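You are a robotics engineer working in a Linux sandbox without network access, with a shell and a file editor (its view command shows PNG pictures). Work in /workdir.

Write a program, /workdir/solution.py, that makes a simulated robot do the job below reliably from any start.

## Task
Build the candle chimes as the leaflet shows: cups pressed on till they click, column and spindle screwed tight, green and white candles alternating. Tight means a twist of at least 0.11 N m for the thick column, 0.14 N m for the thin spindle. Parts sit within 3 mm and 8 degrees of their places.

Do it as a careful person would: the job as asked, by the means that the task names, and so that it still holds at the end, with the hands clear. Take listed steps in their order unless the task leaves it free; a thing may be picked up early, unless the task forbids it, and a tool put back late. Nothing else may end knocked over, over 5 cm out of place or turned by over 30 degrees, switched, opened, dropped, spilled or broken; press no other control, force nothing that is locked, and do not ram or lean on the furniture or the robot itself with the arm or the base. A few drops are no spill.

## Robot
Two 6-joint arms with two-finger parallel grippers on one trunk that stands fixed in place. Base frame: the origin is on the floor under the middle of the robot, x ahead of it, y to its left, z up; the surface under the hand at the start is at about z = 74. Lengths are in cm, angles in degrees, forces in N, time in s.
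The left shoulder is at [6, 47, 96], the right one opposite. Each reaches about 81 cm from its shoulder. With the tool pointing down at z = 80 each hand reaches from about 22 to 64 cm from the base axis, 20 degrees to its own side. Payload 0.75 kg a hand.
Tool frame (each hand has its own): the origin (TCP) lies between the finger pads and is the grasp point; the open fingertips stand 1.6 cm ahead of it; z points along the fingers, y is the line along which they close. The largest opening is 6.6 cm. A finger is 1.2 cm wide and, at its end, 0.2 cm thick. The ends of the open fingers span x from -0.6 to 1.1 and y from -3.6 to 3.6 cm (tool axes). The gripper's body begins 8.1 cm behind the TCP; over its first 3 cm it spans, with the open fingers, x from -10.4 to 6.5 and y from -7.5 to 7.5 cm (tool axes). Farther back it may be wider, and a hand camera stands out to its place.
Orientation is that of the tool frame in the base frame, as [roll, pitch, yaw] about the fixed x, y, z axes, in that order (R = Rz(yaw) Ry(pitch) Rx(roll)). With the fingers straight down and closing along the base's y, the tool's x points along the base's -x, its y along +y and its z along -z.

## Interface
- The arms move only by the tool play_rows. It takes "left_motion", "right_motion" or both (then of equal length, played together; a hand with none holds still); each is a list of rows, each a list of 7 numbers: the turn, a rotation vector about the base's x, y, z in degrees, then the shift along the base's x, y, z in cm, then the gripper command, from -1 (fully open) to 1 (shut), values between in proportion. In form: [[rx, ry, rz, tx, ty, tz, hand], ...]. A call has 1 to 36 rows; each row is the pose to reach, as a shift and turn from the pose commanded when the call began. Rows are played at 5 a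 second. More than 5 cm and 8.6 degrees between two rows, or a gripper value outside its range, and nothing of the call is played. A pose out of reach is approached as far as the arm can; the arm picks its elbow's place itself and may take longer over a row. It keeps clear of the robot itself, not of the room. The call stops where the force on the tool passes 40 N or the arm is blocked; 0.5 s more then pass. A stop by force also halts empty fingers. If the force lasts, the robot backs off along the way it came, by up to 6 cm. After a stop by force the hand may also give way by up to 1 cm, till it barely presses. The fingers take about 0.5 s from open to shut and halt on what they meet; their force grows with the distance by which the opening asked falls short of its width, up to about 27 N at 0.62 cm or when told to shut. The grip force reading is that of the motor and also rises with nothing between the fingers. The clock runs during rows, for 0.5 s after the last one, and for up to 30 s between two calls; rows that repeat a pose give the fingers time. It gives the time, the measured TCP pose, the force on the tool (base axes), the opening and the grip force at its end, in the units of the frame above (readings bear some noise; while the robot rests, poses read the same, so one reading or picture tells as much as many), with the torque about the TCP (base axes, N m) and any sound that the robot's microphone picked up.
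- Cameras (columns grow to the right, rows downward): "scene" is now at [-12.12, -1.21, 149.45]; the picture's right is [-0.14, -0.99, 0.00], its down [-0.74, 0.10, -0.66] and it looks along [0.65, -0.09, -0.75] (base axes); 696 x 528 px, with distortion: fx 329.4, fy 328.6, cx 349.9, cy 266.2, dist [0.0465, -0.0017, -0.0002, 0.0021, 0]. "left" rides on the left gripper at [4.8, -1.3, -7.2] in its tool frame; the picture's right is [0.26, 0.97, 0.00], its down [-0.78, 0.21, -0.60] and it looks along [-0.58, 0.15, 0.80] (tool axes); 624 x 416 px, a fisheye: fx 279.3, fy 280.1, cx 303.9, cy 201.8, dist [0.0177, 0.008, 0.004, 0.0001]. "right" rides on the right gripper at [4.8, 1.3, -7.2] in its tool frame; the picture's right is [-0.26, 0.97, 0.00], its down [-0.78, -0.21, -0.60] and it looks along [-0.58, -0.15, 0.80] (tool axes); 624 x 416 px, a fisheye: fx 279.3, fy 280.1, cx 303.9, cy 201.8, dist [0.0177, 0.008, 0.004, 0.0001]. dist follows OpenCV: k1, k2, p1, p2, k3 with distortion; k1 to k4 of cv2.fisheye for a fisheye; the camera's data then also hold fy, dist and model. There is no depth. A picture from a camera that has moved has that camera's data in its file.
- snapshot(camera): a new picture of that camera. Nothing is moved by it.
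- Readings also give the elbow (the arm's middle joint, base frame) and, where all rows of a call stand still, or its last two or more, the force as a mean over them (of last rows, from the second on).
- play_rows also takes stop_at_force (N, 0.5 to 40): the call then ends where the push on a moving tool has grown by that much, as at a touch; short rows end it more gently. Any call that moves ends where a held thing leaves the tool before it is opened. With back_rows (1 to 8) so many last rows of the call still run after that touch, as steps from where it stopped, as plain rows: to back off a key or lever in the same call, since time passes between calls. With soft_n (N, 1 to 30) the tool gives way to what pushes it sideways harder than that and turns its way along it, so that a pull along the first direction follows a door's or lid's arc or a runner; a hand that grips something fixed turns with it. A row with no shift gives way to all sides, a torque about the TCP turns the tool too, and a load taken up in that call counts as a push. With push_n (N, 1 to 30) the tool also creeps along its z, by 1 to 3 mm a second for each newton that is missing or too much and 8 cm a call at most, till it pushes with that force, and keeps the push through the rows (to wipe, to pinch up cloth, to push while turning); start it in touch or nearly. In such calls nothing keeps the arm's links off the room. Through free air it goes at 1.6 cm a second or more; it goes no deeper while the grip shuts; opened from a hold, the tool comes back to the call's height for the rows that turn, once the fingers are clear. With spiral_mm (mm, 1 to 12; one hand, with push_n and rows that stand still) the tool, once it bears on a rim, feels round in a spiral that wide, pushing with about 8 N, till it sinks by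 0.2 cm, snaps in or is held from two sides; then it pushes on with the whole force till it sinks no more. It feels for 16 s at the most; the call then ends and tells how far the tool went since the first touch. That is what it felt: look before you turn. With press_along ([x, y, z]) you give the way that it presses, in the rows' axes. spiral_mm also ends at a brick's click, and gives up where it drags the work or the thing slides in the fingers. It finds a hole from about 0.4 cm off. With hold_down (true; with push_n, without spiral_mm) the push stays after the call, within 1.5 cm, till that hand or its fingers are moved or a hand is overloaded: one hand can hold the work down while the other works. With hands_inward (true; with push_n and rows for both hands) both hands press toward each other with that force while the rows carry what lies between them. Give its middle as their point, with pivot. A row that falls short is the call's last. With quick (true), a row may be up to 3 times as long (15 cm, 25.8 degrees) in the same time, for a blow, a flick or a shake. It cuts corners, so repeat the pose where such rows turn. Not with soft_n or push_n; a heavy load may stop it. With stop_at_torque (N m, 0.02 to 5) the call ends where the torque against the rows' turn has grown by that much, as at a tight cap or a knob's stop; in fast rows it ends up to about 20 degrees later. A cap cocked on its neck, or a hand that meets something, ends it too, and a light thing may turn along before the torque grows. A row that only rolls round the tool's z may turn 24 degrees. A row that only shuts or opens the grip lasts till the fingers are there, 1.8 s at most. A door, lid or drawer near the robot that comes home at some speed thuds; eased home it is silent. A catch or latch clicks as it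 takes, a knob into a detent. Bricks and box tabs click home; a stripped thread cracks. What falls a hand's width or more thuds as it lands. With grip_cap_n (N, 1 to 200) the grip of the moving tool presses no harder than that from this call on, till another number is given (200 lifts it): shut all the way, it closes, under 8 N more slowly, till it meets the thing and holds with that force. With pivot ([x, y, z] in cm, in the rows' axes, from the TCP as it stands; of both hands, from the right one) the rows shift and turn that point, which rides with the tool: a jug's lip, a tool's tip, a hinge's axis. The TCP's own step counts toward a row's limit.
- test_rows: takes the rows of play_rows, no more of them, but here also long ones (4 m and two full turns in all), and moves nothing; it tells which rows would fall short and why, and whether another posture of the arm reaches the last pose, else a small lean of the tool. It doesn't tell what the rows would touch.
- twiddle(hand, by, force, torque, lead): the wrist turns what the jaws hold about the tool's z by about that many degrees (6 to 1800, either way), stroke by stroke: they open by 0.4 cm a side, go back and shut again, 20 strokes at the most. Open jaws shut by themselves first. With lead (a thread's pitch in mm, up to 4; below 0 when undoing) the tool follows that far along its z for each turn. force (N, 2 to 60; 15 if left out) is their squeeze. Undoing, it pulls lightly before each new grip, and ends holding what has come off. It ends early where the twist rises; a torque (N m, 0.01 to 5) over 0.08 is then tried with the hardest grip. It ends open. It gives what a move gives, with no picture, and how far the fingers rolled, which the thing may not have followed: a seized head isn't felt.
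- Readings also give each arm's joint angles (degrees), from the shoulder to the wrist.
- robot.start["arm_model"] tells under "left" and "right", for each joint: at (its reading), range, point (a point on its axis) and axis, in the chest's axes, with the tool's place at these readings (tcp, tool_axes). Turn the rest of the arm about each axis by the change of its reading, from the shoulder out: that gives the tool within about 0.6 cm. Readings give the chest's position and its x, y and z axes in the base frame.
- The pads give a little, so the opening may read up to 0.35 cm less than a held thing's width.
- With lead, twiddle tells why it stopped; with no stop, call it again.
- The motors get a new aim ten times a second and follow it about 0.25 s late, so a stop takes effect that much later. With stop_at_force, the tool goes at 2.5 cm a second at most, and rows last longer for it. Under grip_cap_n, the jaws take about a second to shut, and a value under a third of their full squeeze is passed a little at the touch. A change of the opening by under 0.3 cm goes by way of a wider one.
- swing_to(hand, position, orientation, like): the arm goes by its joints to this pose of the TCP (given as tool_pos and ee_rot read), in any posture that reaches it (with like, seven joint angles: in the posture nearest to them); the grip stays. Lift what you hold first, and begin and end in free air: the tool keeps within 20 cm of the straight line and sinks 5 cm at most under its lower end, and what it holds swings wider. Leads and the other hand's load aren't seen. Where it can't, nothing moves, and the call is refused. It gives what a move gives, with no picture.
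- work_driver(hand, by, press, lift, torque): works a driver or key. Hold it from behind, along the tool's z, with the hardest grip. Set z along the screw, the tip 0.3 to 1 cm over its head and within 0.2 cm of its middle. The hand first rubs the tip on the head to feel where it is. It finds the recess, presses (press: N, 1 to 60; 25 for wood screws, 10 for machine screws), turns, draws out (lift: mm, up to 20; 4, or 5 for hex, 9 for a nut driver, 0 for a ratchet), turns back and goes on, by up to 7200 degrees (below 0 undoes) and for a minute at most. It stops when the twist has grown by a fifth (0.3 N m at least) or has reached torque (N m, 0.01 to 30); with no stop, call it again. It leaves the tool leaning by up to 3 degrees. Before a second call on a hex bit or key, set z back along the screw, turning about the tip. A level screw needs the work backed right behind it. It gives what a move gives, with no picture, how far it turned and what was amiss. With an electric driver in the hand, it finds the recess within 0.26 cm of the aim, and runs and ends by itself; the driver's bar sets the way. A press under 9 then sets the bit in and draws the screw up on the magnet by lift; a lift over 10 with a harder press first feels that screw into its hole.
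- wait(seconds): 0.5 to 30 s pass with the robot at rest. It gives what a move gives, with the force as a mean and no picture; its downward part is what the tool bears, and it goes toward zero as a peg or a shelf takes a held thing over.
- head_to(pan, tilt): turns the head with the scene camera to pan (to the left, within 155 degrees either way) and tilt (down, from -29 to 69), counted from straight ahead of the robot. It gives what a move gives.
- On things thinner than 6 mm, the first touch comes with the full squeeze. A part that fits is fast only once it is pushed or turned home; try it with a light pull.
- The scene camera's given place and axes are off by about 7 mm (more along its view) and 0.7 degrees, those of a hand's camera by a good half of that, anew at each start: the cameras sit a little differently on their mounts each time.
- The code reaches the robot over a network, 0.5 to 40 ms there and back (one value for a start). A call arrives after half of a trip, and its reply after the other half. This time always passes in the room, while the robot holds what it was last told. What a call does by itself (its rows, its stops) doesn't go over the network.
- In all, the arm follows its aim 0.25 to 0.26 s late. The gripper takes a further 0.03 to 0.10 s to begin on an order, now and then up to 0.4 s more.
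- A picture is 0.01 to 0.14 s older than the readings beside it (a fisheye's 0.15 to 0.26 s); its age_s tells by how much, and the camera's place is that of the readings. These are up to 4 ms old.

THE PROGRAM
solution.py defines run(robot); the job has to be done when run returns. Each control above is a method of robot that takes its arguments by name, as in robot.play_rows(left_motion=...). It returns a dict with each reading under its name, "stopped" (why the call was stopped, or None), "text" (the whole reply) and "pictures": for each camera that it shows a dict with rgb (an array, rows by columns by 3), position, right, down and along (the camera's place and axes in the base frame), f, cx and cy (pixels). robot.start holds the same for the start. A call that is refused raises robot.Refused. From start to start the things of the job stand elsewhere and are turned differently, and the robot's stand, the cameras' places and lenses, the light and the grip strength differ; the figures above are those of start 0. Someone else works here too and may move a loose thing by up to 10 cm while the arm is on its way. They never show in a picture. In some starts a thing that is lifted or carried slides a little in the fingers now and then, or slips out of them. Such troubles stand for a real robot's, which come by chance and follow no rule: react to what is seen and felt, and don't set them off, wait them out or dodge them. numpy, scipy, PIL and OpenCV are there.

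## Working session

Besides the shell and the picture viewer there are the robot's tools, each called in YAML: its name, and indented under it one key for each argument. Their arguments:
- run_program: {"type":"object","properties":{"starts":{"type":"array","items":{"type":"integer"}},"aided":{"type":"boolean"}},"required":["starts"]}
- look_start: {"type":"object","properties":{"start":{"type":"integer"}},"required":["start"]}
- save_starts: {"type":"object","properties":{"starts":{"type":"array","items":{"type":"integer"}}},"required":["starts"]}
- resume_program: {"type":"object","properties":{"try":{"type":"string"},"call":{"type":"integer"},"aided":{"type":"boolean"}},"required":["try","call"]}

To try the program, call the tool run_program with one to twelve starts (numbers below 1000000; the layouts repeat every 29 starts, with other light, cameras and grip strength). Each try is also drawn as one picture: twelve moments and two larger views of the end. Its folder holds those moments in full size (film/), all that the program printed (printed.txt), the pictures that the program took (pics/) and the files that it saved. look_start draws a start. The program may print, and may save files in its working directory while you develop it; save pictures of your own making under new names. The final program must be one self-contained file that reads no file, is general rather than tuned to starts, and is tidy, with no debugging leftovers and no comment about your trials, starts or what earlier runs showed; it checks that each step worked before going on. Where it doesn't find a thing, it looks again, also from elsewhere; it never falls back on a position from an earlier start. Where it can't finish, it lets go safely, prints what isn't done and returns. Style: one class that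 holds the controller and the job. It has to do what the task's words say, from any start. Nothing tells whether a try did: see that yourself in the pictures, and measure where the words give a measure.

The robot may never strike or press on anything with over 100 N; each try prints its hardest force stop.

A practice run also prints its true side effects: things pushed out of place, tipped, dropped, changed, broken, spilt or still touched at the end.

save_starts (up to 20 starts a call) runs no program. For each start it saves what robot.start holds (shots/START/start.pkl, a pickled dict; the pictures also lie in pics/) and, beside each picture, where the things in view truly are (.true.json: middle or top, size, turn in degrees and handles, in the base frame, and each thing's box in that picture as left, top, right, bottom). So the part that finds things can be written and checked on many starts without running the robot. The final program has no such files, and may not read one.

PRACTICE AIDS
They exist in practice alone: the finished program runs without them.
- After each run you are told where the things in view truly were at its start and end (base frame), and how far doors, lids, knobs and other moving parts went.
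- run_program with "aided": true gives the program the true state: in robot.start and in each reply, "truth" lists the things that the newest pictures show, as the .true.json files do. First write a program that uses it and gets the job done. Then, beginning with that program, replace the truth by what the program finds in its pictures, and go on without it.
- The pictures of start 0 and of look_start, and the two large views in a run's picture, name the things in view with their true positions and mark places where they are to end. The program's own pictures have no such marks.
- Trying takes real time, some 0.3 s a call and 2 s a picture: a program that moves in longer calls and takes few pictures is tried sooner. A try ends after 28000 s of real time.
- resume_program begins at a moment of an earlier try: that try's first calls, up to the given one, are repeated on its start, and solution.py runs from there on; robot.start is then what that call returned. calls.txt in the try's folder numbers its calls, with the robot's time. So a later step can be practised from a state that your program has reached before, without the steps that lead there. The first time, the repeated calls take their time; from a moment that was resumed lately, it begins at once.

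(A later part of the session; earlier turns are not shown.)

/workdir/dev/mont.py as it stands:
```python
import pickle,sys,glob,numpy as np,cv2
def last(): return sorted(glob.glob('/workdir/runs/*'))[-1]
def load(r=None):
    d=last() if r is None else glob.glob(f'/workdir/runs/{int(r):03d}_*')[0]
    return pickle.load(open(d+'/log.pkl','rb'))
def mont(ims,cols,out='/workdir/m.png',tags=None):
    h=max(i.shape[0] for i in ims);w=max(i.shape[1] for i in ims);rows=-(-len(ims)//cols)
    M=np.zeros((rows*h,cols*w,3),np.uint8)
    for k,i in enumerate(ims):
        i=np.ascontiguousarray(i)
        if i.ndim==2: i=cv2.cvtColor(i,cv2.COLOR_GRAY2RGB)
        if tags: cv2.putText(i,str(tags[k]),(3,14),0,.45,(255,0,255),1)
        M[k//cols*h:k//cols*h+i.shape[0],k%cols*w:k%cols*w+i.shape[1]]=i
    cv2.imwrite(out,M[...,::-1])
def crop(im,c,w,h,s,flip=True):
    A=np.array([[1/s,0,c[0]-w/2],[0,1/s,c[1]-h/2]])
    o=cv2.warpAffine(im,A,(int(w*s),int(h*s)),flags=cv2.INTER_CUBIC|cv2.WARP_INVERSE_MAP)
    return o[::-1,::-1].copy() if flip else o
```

```bash
cd /workdir; cat dev/stub.py dev/harness.py dev/off.py dev/lg.sh dev/sh.py dev/ed.py dev/build.sh; for r in 145024 435011 986019; do echo == $r; cat runs/066_start$r/printed.txt | uniq -c; done
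```

```text
import os,sys
os.environ['OMP_NUM_THREADS']='1'; os.environ['OPENBLAS_NUM_THREADS']='1'
sys.path.insert(0,'/workdir/dev')
from run import go
def run(robot): go(robot)
import sys,pickle,time,os,copy
sys.path.insert(0,'/workdir/dev')
import main
from main import *
np.set_printoptions(precision=2,suppress=True,linewidth=200)
KIND={'chimes foot':'foot','candle cup':'cup','bell':'bell','thick column':'column','thin spindle':'spindle','green chime candle':'candle','white chime candle':'candle','clover striker':'striker','fan wheel':'wheel','bell bar':'bar'}
LOG=None
def log(*a):
    global LOG
    if LOG is None: LOG=open('log.txt','w')
    print(*a,file=LOG,flush=True)
class Spy:
    def __init__(s,r): s.r=r; s.start=r.start; s.Refused=r.Refused; s.n=0; s.truth=r.start.get('truth'); s.calls=[]; s.loud=True; s.limit=1e9
    def __getattr__(s,k):
        def f(**kw):
            r=getattr(s.r,k)(**kw); s.n+=1; s.truth=r.get('truth')
            s.calls.append((s.n,k,kw,{a:b for a,b in r.items() if a not in('pictures',)}))
            if r.get('time',0)>s.limit or os.path.exists('/workdir/STOP'): print('LIMIT'); raise KeyboardInterrupt
            e=[l for l in r['text'].split('\n') if not l.startswith(('time','left_','right_','chest','head','left joints','right joints','truth','taken','stops so far'))]
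            if e:
                log(s.n,'  >>',e)
                if s.loud: print(s.n,'  >>',e)
            return r
        return f
class Dev(ChimesBuilder):
    def __init__(s,robot,ckpt=None):
        spy=Spy(robot); s.cur=None; os.makedirs('ov',exist_ok=True)
        if ckpt:
            d=pickle.load(open(ckpt,'rb')); spy.n=d.pop('n'); s.__dict__.update(d); s.robot=spy; s.__dict__.setdefault('snags',[])
            for x in s.seats: x.final=True
            for t in s.kit: t.shape=SHAPES[t.kind]; vars(t).update({k:v for k,v in vars(PARTS[t.kind]).items() if k!='material'})
        else: super().__init__(spy)
    def state(s):
        d={k:v for k,v in s.__dict__.items() if k not in('robot','cur')}; d['n']=s.robot.n
        sh=[t.shape for t in s.kit]
        for t in s.kit: t.shape=None
        b=pickle.dumps(d)
        for t,x in zip(s.kit,sh): t.shape=x
        return b
    def ckpt(s,tag=''):
        open(f'ck_{s.robot.n}.pkl','wb').write(s.state()); log('CKPT',s.robot.n,tag,s.reading['time'])
    def flush(s):
        if s.cur is not None: cv2.imwrite(f'ov/{s.cur.n:04d}.jpg',s.cur.ov[::-1,::-1,::-1] if s.cur.arm else s.cur.ov[...,::-1],[1,92])
        s.cur=None
    def view_of(s,picture,arm):
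        s.flush(); v=super().view_of(picture,arm); v.n=s.robot.n; v.ov=cv2.resize(v.rgb,None,fx=2,fy=2,interpolation=cv2.INTER_CUBIC); s.cur=v
        cov=s.covariance; s.covariance=np.float32(cov)
        pickle.dump((s.state(),dict(picture,rgb=cv2.imencode('.png',picture['rgb'])[1]),arm and arm.name,s.robot.truth),open(f'ov/{v.n:04d}.pkl','wb')); s.covariance=cov
        return v
    def true(s,thing):
        m=carry(s.where(thing),thing.shape.middle)
        c=[t for t in (s.robot.truth or []) if KIND.get(t['name'])==thing.kind]
        return min(c,key=lambda t:np.linalg.norm(m-t['centre']),default=None)
    def cmp(s,thing):
        W=s.where(thing); m=carry(W,thing.shape.middle); t=s.true(thing)
        return f"{thing.name} est {m} yaw {heading(W[:2,0]):.1f} lean {lean(W):.1f}"+(f" | true {t['centre']} {t['yaw']} {t['tilt']}" if t else '')
    def match(s,view,item,solid,place,*a,**k):
        f=super().match(view,item,solid,place,*a,**k)
        if f: f.item=item
        return f
    def learn(s,view,f):
        super().learn(view,f)
        if f:
            item=f.item
            for u in project(view,carry(s.where(item) if hasattr(item,'kind') and f.good else f.pose,f.edges.points)): cv2.circle(view.ov,(int(u[0]*2+1),int(u[1]*2+1)),1,(0,0,255) if f.good else (255,0,0),-1)
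            log(view.n,'  fit','ok ' if f.good else 'BAD','sc %.2f sur %.1f vis %.2f d %.0f'%(f.score,f.surprise,f.edges.share,np.linalg.norm(f.pose[:3,3]-view.pose[:3,3])),f.twist,s.cmp(item) if hasattr(item,'kind') else 'finger')
        return f
    def finish(s):
        s.flush(); pickle.dump(s.robot.calls,open('calls.pkl','wb'))
"""offline: load per-picture state"""
import sys,pickle,glob; sys.path.insert(0,'/workdir/dev')
from main import *
from mont import mont,crop
np.set_printoptions(precision=2,suppress=True,linewidth=200)
def load(path,cls=ChimesBuilder):
    st,pic,arm,truth=pickle.load(open(path,'rb'))
    s=cls.__new__(cls); s.__dict__.update(pickle.loads(st)); s.covariance=np.float64(s.covariance)
    for t in s.kit: t.shape=SHAPES[t.kind]; vars(t).update({k:v for k,v in vars(PARTS[t.kind]).items() if k!='material'})
    s.snags=[]
    s.__dict__.setdefault('snags',[])
    pic['rgb']=cv2.imdecode(pic['rgb'],1); a=next((a for a in s.arms if a.name==arm),None)
    return s,s.view_of(pic,a),truth
def ck(run,n,cls=ChimesBuilder):
    s=cls.__new__(cls); s.__dict__.update(pickle.load(open(f'/workdir/runs/{run}/ck_{n}.pkl','rb')))
    for t in s.kit: t.shape=SHAPES[t.kind]; vars(t).update({k:v for k,v in vars(PARTS[t.kind]).items() if k!='material'})
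    s.snags=[]
    return s
def get(s,name): return next(t for t in s.kit if t.name.startswith(name))
# lg.sh run from to [pattern]
awk -v a=$2 -v b=$3 '$1+0>=a && $1+0<=b' /workdir/runs/$1*/log.txt | grep -E "${4:-##|>>}" | sed -E 's/ +/ /g; s/\[ /[/g' | cut -c1-${5:-190}
"""sh.py run n ... [run n ...] [-z]: montage of overlays"""
import sys,glob,cv2; sys.path.insert(0,'/workdir/dev')
from mont import *
z='-z' in sys.argv; fs=[]; tags=[]
for a in sys.argv[1:]:
    if '_' in a: d=a
    elif a[0]!='-': fs.append(f'/workdir/runs/{d}/ov/{int(a):04d}.jpg'); tags.append(d.split('start')[1]+':'+a)
ims=[cv2.imread(f)[...,::-1] for f in fs]
if z: ims=[i[220:680,330:950] for i in ims]
elif len(ims)>1: ims=[cv2.resize(i,(624,416),interpolation=cv2.INTER_AREA) for i in ims]
mont(ims,min(len(ims),2 if len(ims)==4 else 3),tags=tags)
import re,sys
def sub(f,a,b):
    p='/workdir/src/'+f; s=open(p).read()
    assert s.count(a)==1,(f,s.count(a),a[:60]); open(p,'w').write(s.replace(a,b))
def fn(f,name,new):
    """replace a method/function by name"""
    p='/workdir/src/'+f; s=open(p).read()
    m=re.search(r'^( *)(@\w+\n *)?def '+name+r'\(.*?(?=^\1(?:def |@|# ----)|^\S|\Z)',s[:],re.S|re.M)
    i=re.search(r'^( *)(@\w+\n *)?def '+name+r'\(',s,re.M); ind=i.group(1)
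    rest=s[i.end():]; e=re.search(r'\n\n+(?='+ind+r'(def |@|# ----)|\S)',rest)
    end=i.end()+(e.start() if e else len(rest.rstrip('\n')))
    open(p,'w').write(s[:i.start()]+new.strip('\n')+s[end:])
cd /workdir; cat src/*.py > dev/main.py
python3 /workdir/dev/lint.py
== 145024
      1 Trying again: cup 2 is not where it was.
      1 Cannot go on: no hand can bring spindle 1 to its seat.
      1 Not done: column 1, bar 1, spindle 1, bell 1, bell 2, candle 1, candle 2, candle 3, candle 4, wheel 1, striker 1, striker 2.
== 435011
      1 Trying again: cup 1 is not where it was.
      1 Trying again: bar 1 has shifted.
      1 Trying again: the fingers have missed bar 1.
      2 Trying again: bar 1 has shifted.
      1 Trying again: the fingers have missed bar 1.
      1 Cannot go on: no hand can bring bar 1 to its seat.
      1 Not done: bar 1, spindle 1, bell 1, bell 2, candle 1, candle 2, candle 3, candle 4, wheel 1, striker 1, striker 2.
== 986019
      1 Trying again: cup 1 has not gone onto its seat.
      1 Trying again: bell 1 has left the fingers.
      1 Trying again: bell 1 has not gone onto its seat.
      2 Trying again: bell 2 is not where it was.
      1 Trying again: bell 2 has shifted.
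      3 Trying again: bell 2 is not where it was.
      3 Trying again: bell 1 has shifted.
      1 Cannot go on: no hand can bring bell 2 to its seat.
      1 Not done: bell 1, bell 2.
```

```bash
cd /workdir; cat dev/run.py; cp dev/stub.py solution.py
```

```text
from harness import *
import traceback
class R(Dev):
    def note_(s,*a):
        log(s.robot.n,'##',*a,'t=%.0f'%s.reading['time'])
    def persist(s,step,*a):
        s.__dict__.setdefault('done',0); k=s.k; s.k+=1
        if k<s.done: return
        try: super().persist(step,*a)
        except (IndexError,KeyError): print(traceback.format_exc()); raise
        s.done+=1; tag=s.seats[-1].kind if step.__name__=='fill_seats' else step.__name__; s.ckpt(tag)
        s.brief.append('%d:%s'%(s.robot.n,tag))
        if s.k==s.stop: raise KeyboardInterrupt
    def mount(s,*a,**k):
        s.km+=1
        if s.km>len(s.seats): return super().mount(*a,**k)
        s.persist(s.fill_seats); return s.occupant(s.seats[s.km-1])
    def sight(s,v):
        t0=time.process_time(); b=[t.name for t in s.kit if t.found]; super().sight(v); new=[t for t in s.kit if t.found and t.name not in b]
        if new or time.process_time()-t0>.2: s.note_('sight %.0fs'%(time.process_time()-t0),' '.join('%s%s%.0f'%(t.kind,s.middle(t)[:2].round(),lean(s.where(t))) for t in new))
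    def lose(s,t): s.note_('lose',s.cmp(t)); super().lose(t)
    def orient(s,v,t):
        b=t.local; super().orient(v,t)
        if b is not t.local: s.note_('orient %.0f'%turn_of(inverse(b)@t.local)[2],s.cmp(t))
    def unseat(s,t): say('unseat',t.name); s.note_('unseat',s.cmp(t)); super().unseat(t)
    def take(s,arm,t,g):
        s.ckpt('take'); s.note_('take',arm.name,t.name,'tilt',g.tilt,'w',g.width,s.joints_for(arm,s.where(t)@g.pose)); super().take(arm,t,g); s.note_('taken',s.reading[arm.name+'_opening'],twist_between(inverse(g.pose),t.local)); s.g=g
    def pick(s,arm,t,g):
        super().pick(arm,t,g); s.note_('picked',s.reading[arm.name+'_opening'],twist_between(inverse(g.pose),t.local))
    def lower(s,arm,t,seat):
        s.note_('lower',t.name,'on',seat.parent.name if seat.parent else seat.local[:2,3]); r=super().lower(arm,t,seat); s.note_('lowered',r,s.offset(t,seat)[:3,3],'F',s.reading[arm.name+'_force'],s.read_joints(arm)); return r
    def misfit(s,arm,t,seat,a):
        r=super().misfit(arm,t,seat,a); log(s.robot.n,'  misfit',np.array(r),'lean %.0f'%lean(t.local),s.reading[arm.name+'_force']); return r
    def leave(s,arm,t,seat):
        r=super().leave(arm,t,seat); s.note_('left',s.offset(t,seat)[:3,3],s.cmp(t)); return r
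    def yaws(s):
        T={t['name']:t['yaw'] for t in s.robot.truth or []}; return [T.get(x) for x in('chimes foot','thick column','bell bar','thin spindle')]
    def let_go(s,arm,t,*a):
        super().let_go(arm,t,*a)
        if t.tight: s.note_('released',s.yaws())
    def tighten(s,arm):
        r=super().tighten(arm); s.note_('tighten %.2f'%r); s.tw.append(round(float(r),2)); return r
    def roll(s,arm,a,**k):
        r=super().roll(arm,a,**k)
        if k or not arm.opening: s.note_('roll',*k.values(),r,'q6 %.0f'%s.read_joints(arm)[5],'tw %.2f'%s.twist(arm),s.reading[arm.name+'_opening'],s.yaws())
        return r
    def settle(s,arm,goal,*a,**k):
        n=s.robot.n; super().settle(arm,goal,*a,**k); log(s.robot.n,'  settle',s.robot.n-n,twist_between(s.where(arm),goal))
def say(*a):
    log(CUR[0].robot.n,'##','SAY',*a); CUR.append(0)
    if len(CUR)<7 or not a[0].startswith('Try'): print(CUR[0].robot.n,*[x.replace('Trying again: ','')[:70] for x in a])
main.print=say; CUR=[]
def go(robot,ck=None,stop=None,limit=2000,cls=R):
    cv2.setNumThreads(1); s=cls(robot,ck); s.robot.limit=limit; CUR.append(s); s.k=s.km=0; s.stop=stop; s.brief=[]; s.tw=[]; s.robot.loud=False
    try: s.work()
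    except KeyboardInterrupt: pass
    except Exception: print(s.robot.n,''.join(traceback.format_exc().splitlines(True)[-7:]))
    finally: print(' '.join(s.brief[-2:]),s.tw,'cpu %.0f'%time.process_time()); s.finish()
def _tu(s,seat):
    w=seat.parent; t=s.occupant(seat)
    if t: s.note_('true_up',np.array([heading(x.local[:2,0]) for x in (w,t)]),s.cmp(w),s.cmp(t))
    return ChimesBuilder.true_up(s,seat)
_tu.__name__='true_up'; R.true_up=_tu
```

run_program:
  starts: [145024,435011,986019]
  aided: true

```text
start 145024: the program ran to its end; ended at 989 s after 584 calls; force stops 0; side effects: none; picture: runs/067_start145024/film.png
truly, at the start (base frame, cm): chimes foot middle [52.1, 3.0, 75.1], turned 167.0 degrees; green chime candle middle [55.2, 30.9, 77.6], turned -91.0 degrees; white chime candle middle [55.1, 25.9, 77.6], turned -91.0 degrees; green chime candle middle [55.1, 20.9, 77.6], turned -91.0 degrees; white chime candle middle [55.0, 15.9, 77.6], turned -91.0 degrees; bell bar middle [62.8, -34.6, 74.9], turned -47.0 degrees; bell middle [35.3, -15.6, 75.3], turned 164.0 degrees; bell middle [36.7, -7.3, 75.3], turned 63.0 degrees; fan wheel middle [47.9, -43.9, 75.7], turned -64.0 degrees; clover striker middle [51.7, -20.1, 79.0], turned -54.0 degrees; clover striker middle [55.3, -25.0, 79.0], turned -54.0 degrees; candle cup middle [44.8, 17.2, 75.4], turned -120.0 degrees; candle cup middle [38.3, 28.9, 75.4], turned -69.0 degrees; candle cup middle [35.1, 22.8, 75.4], turned -84.0 degrees; candle cup middle [34.6, 7.6, 75.4], turned 36.0 degrees; thick column middle [58.1, 38.0, 77.8], turned 71.0 degrees
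truly, at the end (base frame, cm): chimes foot middle [33.5, 6.5, 75.1], turned 168.0 degrees; green chime candle middle [36.3, 2.1, 79.2], turned 107.0 degrees; white chime candle middle [29.0, 3.7, 79.2], turned -13.0 degrees; green chime candle middle [30.7, 10.9, 79.2], turned -58.0 degrees; white chime candle middle [37.9, 9.3, 79.2], turned 77.0 degrees; bell bar middle [33.5, 6.4, 82.5], turned 81.0 degrees; bell middle [32.8, 2.0, 83.6], turned -176.0 degrees; bell middle [34.3, 10.8, 83.6], turned 40.0 degrees; fan wheel middle [33.5, 6.5, 90.3], turned -13.0 degrees; clover striker middle [40.2, 5.0, 87.8], turned 78.0 degrees; clover striker middle [26.8, 8.0, 87.8], turned 78.0 degrees; candle cup middle [37.9, 9.3, 76.2], turned -132.0 degrees; candle cup middle [29.1, 3.7, 76.2], turned -98.0 degrees; candle cup middle [30.7, 10.9, 76.2], turned -99.0 degrees; candle cup middle [36.3, 2.1, 76.2], turned 22.0 degrees; thick column middle [33.5, 6.5, 79.2], turned 111.0 degrees
584 The chimes are built.
581:striker 584:clear_hands [0.27, 0.32] cpu 133

start 435011: the program ran to its end; ended at 631 s after 308 calls; force stops 0; side effects: none; picture: runs/067_start435011/film.png
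truly, at the start (base frame, cm): chimes foot middle [45.1, -4.7, 75.1], turned -81.0 degrees; green chime candle middle [44.0, 36.3, 77.6], turned -73.0 degrees; white chime candle middle [45.4, 31.5, 77.6], turned -73.0 degrees; green chime candle middle [46.9, 26.8, 77.6], turned -73.0 degrees; white chime candle middle [48.3, 22.0, 77.6], turned -73.0 degrees; bell bar middle [22.1, -34.7, 74.9], turned 86.0 degrees; bell middle [30.8, 0.2, 75.3], turned -106.0 degrees; bell middle [27.8, -6.5, 75.3], turned 176.0 degrees; fan wheel middle [50.0, -43.9, 75.7], turned 14.0 degrees; clover striker middle [48.3, -21.0, 79.0], turned -84.0 degrees; clover striker middle [48.9, -27.1, 79.0], turned -84.0 degrees; candle cup middle [30.9, 7.8, 75.4], turned -69.0 degrees; candle cup middle [38.5, 8.4, 75.4], turned 150.0 degrees; candle cup middle [60.2, 11.5, 75.4], turned 171.0 degrees; candle cup middle [30.1, 27.6, 75.4], turned -78.0 degrees; thick column middle [33.0, 15.5, 77.8], turned -146.0 degrees
truly, at the end (base frame, cm): chimes foot middle [31.5, 1.1, 75.1], turned -83.0 degrees; green chime candle middle [44.0, 36.3, 77.6], turned -73.0 degrees; white chime candle middle [45.4, 31.5, 77.6], turned -73.0 degrees; green chime candle middle [46.9, 26.8, 77.6], turned -73.0 degrees; white chime candle middle [48.3, 22.0, 77.6], turned -73.0 degrees; bell bar middle [22.1, -34.7, 74.9], turned 86.0 degrees; bell middle [27.3, 19.8, 75.3], turned -31.0 degrees; bell middle [51.3, 11.4, 75.3], turned -124.0 degrees; fan wheel middle [50.0, -43.9, 75.7], turned 14.0 degrees; clover striker middle [48.3, -21.0, 79.0], turned -84.0 degrees; clover striker middle [48.9, -27.1, 79.0], turned -84.0 degrees; candle cup middle [35.7, -2.1, 76.2], turned -2.0 degrees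; candle cup middle [28.3, -3.0, 76.2], turned 176.0 degrees; candle cup middle [34.8, 5.3, 76.2], turned 149.0 degrees; candle cup middle [27.4, 4.4, 76.2], turned -74.0 degrees; thick column middle [31.5, 1.1, 79.2], turned -8.0 degrees
279 bar 1 has shifted.
284 bar 1 has shifted.
288 bar 1 has shifted.
305 Cannot go on: no hand can bring bar 1 to its seat.
308 Not done: bar 1, spindle 1, bell 1, bell 2, candle 1, candle 2, candle
272:column 308:clear_hands [0.33] cpu 148

start 986019: the program ran to its end; ended at 1125 s after 662 calls; force stops 0; side effects: none; picture: runs/067_start986019/film.png
truly, at the start (base frame, cm): chimes foot middle [57.3, -4.1, 75.1], turned -87.0 degrees; green chime candle middle [67.8, 27.2, 77.6], turned -119.0 degrees; white chime candle middle [65.4, 22.8, 77.6], turned -119.0 degrees; green chime candle middle [63.0, 18.4, 77.6], turned -119.0 degrees; white chime candle middle [60.6, 14.0, 77.6], turned -119.0 degrees; bell bar middle [45.3, -44.6, 74.9], turned 33.0 degrees; bell middle [36.4, -31.7, 75.3], turned 128.0 degrees; bell middle [37.4, -20.6, 75.3], turned 93.0 degrees; fan wheel middle [59.4, -46.7, 75.7], turned 94.0 degrees; clover striker middle [59.7, -23.5, 79.0], turned -66.0 degrees; clover striker middle [62.1, -29.1, 79.0], turned -66.0 degrees; candle cup middle [62.9, 36.8, 75.4], turned 166.0 degrees; candle cup middle [35.9, 17.6, 75.4], turned 116.0 degrees; candle cup middle [44.0, 4.5, 75.4], turned 179.0 degrees; candle cup middle [52.0, 13.1, 75.4], turned -35.0 degrees; thick column middle [51.0, 20.8, 77.8], turned 166.0 degrees
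truly, at the end (base frame, cm): chimes foot middle [37.2, 6.2, 75.1], turned -89.0 degrees; green chime candle middle [33.3, 9.8, 79.2], turned -58.0 degrees; white chime candle middle [40.7, 10.0, 79.2], turned 91.0 degrees; green chime candle middle [41.0, 2.6, 79.2], turned 146.0 degrees; white chime candle middle [33.5, 2.4, 79.2], turned -62.0 degrees; bell bar middle [37.2, 6.2, 82.5], turned -86.0 degrees; bell middle [37.6, 1.8, 83.6], turned -164.0 degrees; bell middle [36.9, 10.7, 83.6], turned 128.0 degrees; fan wheel middle [37.2, 6.2, 90.3], turned -178.0 degrees; clover striker middle [44.1, 6.5, 87.8], turned -89.0 degrees; clover striker middle [30.3, 5.9, 87.8], turned -88.0 degrees; candle cup middle [40.8, 10.0, 76.2], turned 113.0 degrees; candle cup middle [33.5, 2.4, 76.2], turned 101.0 degrees; candle cup middle [33.4, 9.8, 76.2], turned 158.0 degrees; candle cup middle [40.9, 2.6, 76.2], turned -66.0 degrees; thick column middle [37.2, 6.2, 79.2], turned -64.0 degrees
411 bell 2 has left the fingers.
610 striker 1 has shifted.
614 striker 1 has shifted.
662 The chimes are built.
659:striker 662:clear_hands [0.28, 0.29] cpu 144
```

```bash
cd /workdir; cp dev/main.py solution.py; grep -E "bar 1" runs/067_start435011/log.txt | sed -E 's/ +/ /g; s/\[ /[/g' | cut -c1-230 | tail -50
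```

```text
26 fit BAD sc 0.31 sur 7.8 vis 1.00 d 23 [-11.22 2.65 -4.95 0.18 -0.85 0.74] bar 1 est [19.19 -6.53 75.4 ] yaw 96.0 lean 0.0 | true [22.1, -34.7, 74.9] 86.0 0
26 ## lose bar 1 est [19.2 -6.53 75.4 ] yaw 96.0 lean 0.0 | true [22.1, -34.7, 74.9] 86.0 0 t=75
44 fit BAD sc 0.34 sur 8.2 vis 0.81 d 23 [-4.77 0.02 -4.55 0.27 1.33 -0.18] bar 1 est [18.78 16.69 75.4 ] yaw 96.0 lean 0.0 | true [22.1, -34.7, 74.9] 86.0 0
46 fit ok sc 0.55 sur 0.3 vis 0.80 d 23 [-0.35 0. 0.71 0.15 0.21 -0.07] bar 1 est [18.92 16.9 75.33] yaw 90.7 lean 0.4 | true [22.1, -34.7, 74.9] 86.0 0
64 fit BAD sc 0.28 sur 3.9 vis 0.23 d 18 [0.95 -0.22 0.13 0.03 -0.41 -0.6 ] bar 1 est [18.93 16.88 75.32] yaw 90.7 lean 0.2 | true [22.1, -34.7, 74.9] 86.0 0
66 fit BAD sc 0.39 sur 4.0 vis 0.12 d 16 [0.93 0.04 0.12 0.01 -0.41 -0.63] bar 1 est [18.94 16.88 75.32] yaw 90.7 lean 0.2 | true [22.1, -34.7, 74.9] 86.0 0
70 fit BAD sc 0.24 sur 3.1 vis 0.20 d 17 [0.21 -0.1 0.12 0.01 -0.4 -0.54] bar 1 est [18.93 16.88 75.32] yaw 90.7 lean 0.2 | true [22.1, -34.7, 74.9] 86.0 0
77 fit ok sc 0.53 sur 1.9 vis 0.09 d 24 [0.37 0.01 0.04 0.01 -0.23 -0.49] bar 1 est [18.94 16.65 74.85] yaw 90.7 lean 0.1 | true [22.1, -34.7, 74.9] 86.0 0
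123 fit ok sc 0.55 sur 3.9 vis 0.34 d 25 [-0.1 -0.4 -0.13 0.19 0.04 -0.09] bar 1 est [18.97 16.65 74.77] yaw 90.8 lean 0.3 | true [22.1, -34.7, 74.9] 86.0 0
134 fit BAD sc 0.15 sur 0.4 vis 0.80 d 27 [0.46 0.12 -0.12 0.01 0.06 0.07] bar 1 est [18.97 16.64 74.75] yaw 90.8 lean 0.3 | true [22.1, -34.7, 74.9] 86.0 0
136 fit BAD sc 0.20 sur 0.2 vis 0.81 d 26 [0.39 -0.04 -0.33 0.08 -0.14 0.01] bar 1 est [18.96 16.64 74.75] yaw 90.8 lean 0.3 | true [22.1, -34.7, 74.9] 86.0 0
143 fit BAD sc 0.16 sur 0.8 vis 0.80 d 28 [0.27 -0. -0.48 0.03 0.35 0.05] bar 1 est [18.96 16.64 74.75] yaw 90.8 lean 0.3 | true [22.1, -34.7, 74.9] 86.0 0
146 fit BAD sc 0.32 sur 1.0 vis 0.82 d 21 [-0.08 -0.27 -0.4 0.03 -0.42 -0.02] bar 1 est [18.97 16.64 74.75] yaw 90.8 lean 0.3 | true [22.1, -34.7, 74.9] 86.0 0
148 fit ok sc 0.36 sur 0.0 vis 0.79 d 20 [-0.02 -0.06 -0.46 0.03 -0.05 -0. ] bar 1 est [19. 16.6 74.75] yaw 90.3 lean 0.4 | true [22.1, -34.7, 74.9] 86.0 0
169 fit BAD sc 0.35 sur 0.5 vis 0.51 d 22 [0.06 -0.02 0.31 0.02 -0.01 -0.01] bar 1 est [19.06 16.65 74.89] yaw 90.2 lean 0.0 | true [22.1, -34.7, 74.9] 86.0 0
171 fit BAD sc 0.30 sur 0.1 vis 0.36 d 20 [0.04 -0.13 0.09 0.02 0. -0.01] bar 1 est [19.06 16.65 74.89] yaw 90.2 lean 0.0 | true [22.1, -34.7, 74.9] 86.0 0
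176 fit BAD sc 0.32 sur 0.9 vis 0.63 d 21 [0. 0.34 0.44 0.01 -0.03 0.01] bar 1 est [19.06 16.65 74.89] yaw 90.2 lean 0.0 | true [22.1, -34.7, 74.9] 86.0 0
187 fit BAD sc 0.32 sur 0.0 vis 0.83 d 20 [0.05 -0.27 0.13 0.06 0.04 0.01] bar 1 est [19.06 16.65 74.89] yaw 90.2 lean 0.0 | true [22.1, -34.7, 74.9] 86.0 0
189 fit ok sc 0.36 sur 0.0 vis 0.82 d 20 [-0.01 0.02 0.38 0.01 -0.03 -0.01] bar 1 est [19.07 16.62 74.9 ] yaw 90.4 lean 0.0 | true [22.1, -34.7, 74.9] 86.0 0
237 fit BAD sc 0.32 sur 1.8 vis 0.78 d 28 [0.01 0.52 0.3 0.04 0.11 0.01] bar 1 est [19.06 16.65 74.9 ] yaw 90.3 lean 0.0 | true [22.1, -34.7, 74.9] 86.0 0
245 fit ok sc 0.44 sur 0.2 vis 0.86 d 27 [0.05 -0.1 1.23 0.03 -0.12 0. ] bar 1 est [19.08 16.53 74.66] yaw -88.8 lean 116.1 | true [22.1, -34.7, 74.9] 86.0 0
254 fit ok sc 0.46 sur 0.3 vis 0.88 d 27 [0.01 0.11 0.07 -0.05 0.02 0.02] bar 1 est [19.01 16.56 74.66] yaw -88.7 lean 116.0 | true [22.1, -34.7, 74.9] 86.0 0
262 fit ok sc 0.43 sur 0.7 vis 0.83 d 27 [0.04 0.07 0.12 -0.08 0. 0.02] bar 1 est [18.98 16.56 74.67] yaw -88.6 lean 116.0 | true [22.1, -34.7, 74.9] 86.0 0
272 ## lose bar 1 est [18.98 16.56 74.67] yaw -88.6 lean 116.0 | true [22.1, -34.7, 74.9] 86.0 0 t=512
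277 fit ok sc 0.42 sur 8.5 vis 1.00 d 22 [-0. 14.7 0.72 0.79 0.76 -0.36] bar 1 est [19.57 -6.12 75.26] yaw -89.3 lean 75.3 | true [22.1, -34.7, 74.9] 86.0 0
277 ## take left bar 1 tilt 104 w 0.53 [66.15 53.61 66.15 25.4 73.48 -125.08] t=531
279 fit BAD sc 0.26 sur 3.3 vis 1.00 d 13 [0.79 -0.25 -0.29 0.01 0.1 -0.4 ] bar 1 est [19.57 -6.12 75.26] yaw -89.3 lean 75.3 | true [22.1, -34.7, 74.9] 86.0 0
279 fit ok sc 0.36 sur 19.0 vis 1.00 d 12 [4.05 16.77 -1.7 0.58 2.2 0.08] bar 1 est [20.25 -3.93 75.58] yaw -91.7 lean 58.6 | true [22.1, -34.7, 74.9] 86.0 0
279 ## SAY Trying again: bar 1 has shifted.
281 ## take right bar 1 tilt 90 w 0.55 [57.28 45.22 84.74 29.92 69.33 -50.65] t=557
284 fit BAD sc 0.24 sur 2.7 vis 0.82 d 14 [2.17 0. 0.22 0.29 0.02 0.13] bar 1 est [20.24 -3.93 75.58] yaw -91.7 lean 58.6 | true [22.1, -34.7, 74.9] 86.0 0
284 fit ok sc 0.45 sur 8.1 vis 0.75 d 14 [-0.12 -11.33 9.85 0.95 -0.22 -0.08] bar 1 est [21.26 -4. 74.76] yaw 90.0 lean 104.8 | true [22.1, -34.7, 74.9] 86.0 0
284 ## SAY Trying again: bar 1 has shifted.
286 ## take right bar 1 tilt 72 w 0.53 [56.54 49.61 79.33 20.65 80.53 45.09] t=584
288 fit ok sc 0.41 sur 0.8 vis 0.69 d 12 [-0.26 -0.02 0.49 0.14 0.02 0.03] bar 1 est [21.37 -4. 74.93] yaw 90.5 lean 179.7 | true [22.1, -34.7, 74.9] 86.0 0
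288 ## SAY Trying again: bar 1 has shifted.
305 ## SAY Cannot go on: no hand can bring bar 1 to its seat.
308 ## SAY Not done: bar 1, spindle 1, bell 1, bell 2, candle 1, candle 2, candle 3, candle 4, wheel 1, striker 1, striker 2.
```

```bash
cd /workdir; sh dev/lg.sh 067_start435011 0 60; sh dev/lg.sh 067_start435011 270 310; ls runs/067_start435011/ov | head -12; python3 dev/sh.py 067_start435011 26 46 277 288
```

```text
5 ## sight 4s foot[44. -4.]0 cup[38. 9.]0 cup[59. 12.]0 cup[30. 8.]0 cup[29. 28.]0 column[32. 16.]0 spindle[31. -11.]0 bell[27. -6.]0 bell[30. 0.]0 candle[43. 37.]0 candle[48. 23.]0 candle[4
18 ## sight 0s bar[19. -7.]0 t=58
26 ## lose bar 1 est [19.2 -6.53 75.4 ] yaw 96.0 lean 0.0 | true [22.1, -34.7, 74.9] 86.0 0 t=75
41 ## sight 0s bar[19. 17.]0 t=131
46 ## take left cup 1 tilt 0 w 2.0 [51.1 44.64 77.93 -1.56 56.28 -40.32] t=140
53 ## taken 1.97 [-0.16 -0.1 -0.15 -0.13 0.07 0.04] t=153
55 ## picked 1.97 [-0.2 -0.42 -0.15 -0.17 0.02 -0.01] t=154
55 ## lower cup 1 on [43. 14.] t=154
58 ## lowered True [0.05 -0.04 0.03] F [-9.7, 9.2, 6.7] [43.13 43.61 79.92 -1.87 55.55 -33.32] t=160
270 ## released [-83.0, -8.0, 86.0, None] t=510
272 ## left [-0. -0.01 -0. ] column 1 est [31.55 1.44 79.2 ] yaw 7.7 lean 0.1 | true [31.5, 1.1, 79.2] -8.0 0 t=512
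272 ## lose bar 1 est [18.98 16.56 74.67] yaw -88.6 lean 116.0 | true [22.1, -34.7, 74.9] 86.0 0 t=512
275 ## sight 0s bar[19. -7.]116 t=525
277 ## take left bar 1 tilt 104 w 0.53 [66.15 53.61 66.15 25.4 73.48 -125.08] t=531
279 ## SAY Trying again: bar 1 has shifted.
281 ## take right bar 1 tilt 90 w 0.55 [57.28 45.22 84.74 29.92 69.33 -50.65] t=557
284 ## SAY Trying again: bar 1 has shifted.
286 ## take right bar 1 tilt 72 w 0.53 [56.54 49.61 79.33 20.65 80.53 45.09] t=584
288 ## SAY Trying again: bar 1 has shifted.
290 ## take right spindle 1 tilt 0 w 2.05 [53.25 36.4 96.73 -1.22 48.57 51.36] t=598
296 ## taken 2.09 [-0.35 -0.25 0.06 -0.05 0.15 -0.07] t=610
298 ## picked 2.09 [0.68 -0.25 0.06 -0.01 0. -0.18] t=612
298 ## lower spindle 1 on [31. -14.] t=612
301 ## lowered True [0.04 0.07 0.04] F [1.2, 3.1, 15.4] [52.14 32.62 104.61 -0.35 44.14 49.79] t=617
305 ## left [0.01 0.03 0. ] spindle 1 est [31.01 -13.97 78.27] yaw 0.0 lean 0.0 t=621
305 ## SAY Cannot go on: no hand can bring bar 1 to its seat.
308 ## SAY Not done: bar 1, spindle 1, bell 1, bell 2, candle 1, candle 2, candle 3, candle 4, wheel 1, striker 1, striker 2.
0005.jpg
0005.pkl
0007.jpg
0007.pkl
0009.jpg
0009.pkl
0011.jpg
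0011.pkl
0014.jpg
0014.pkl
0016.jpg
0016.pkl
```

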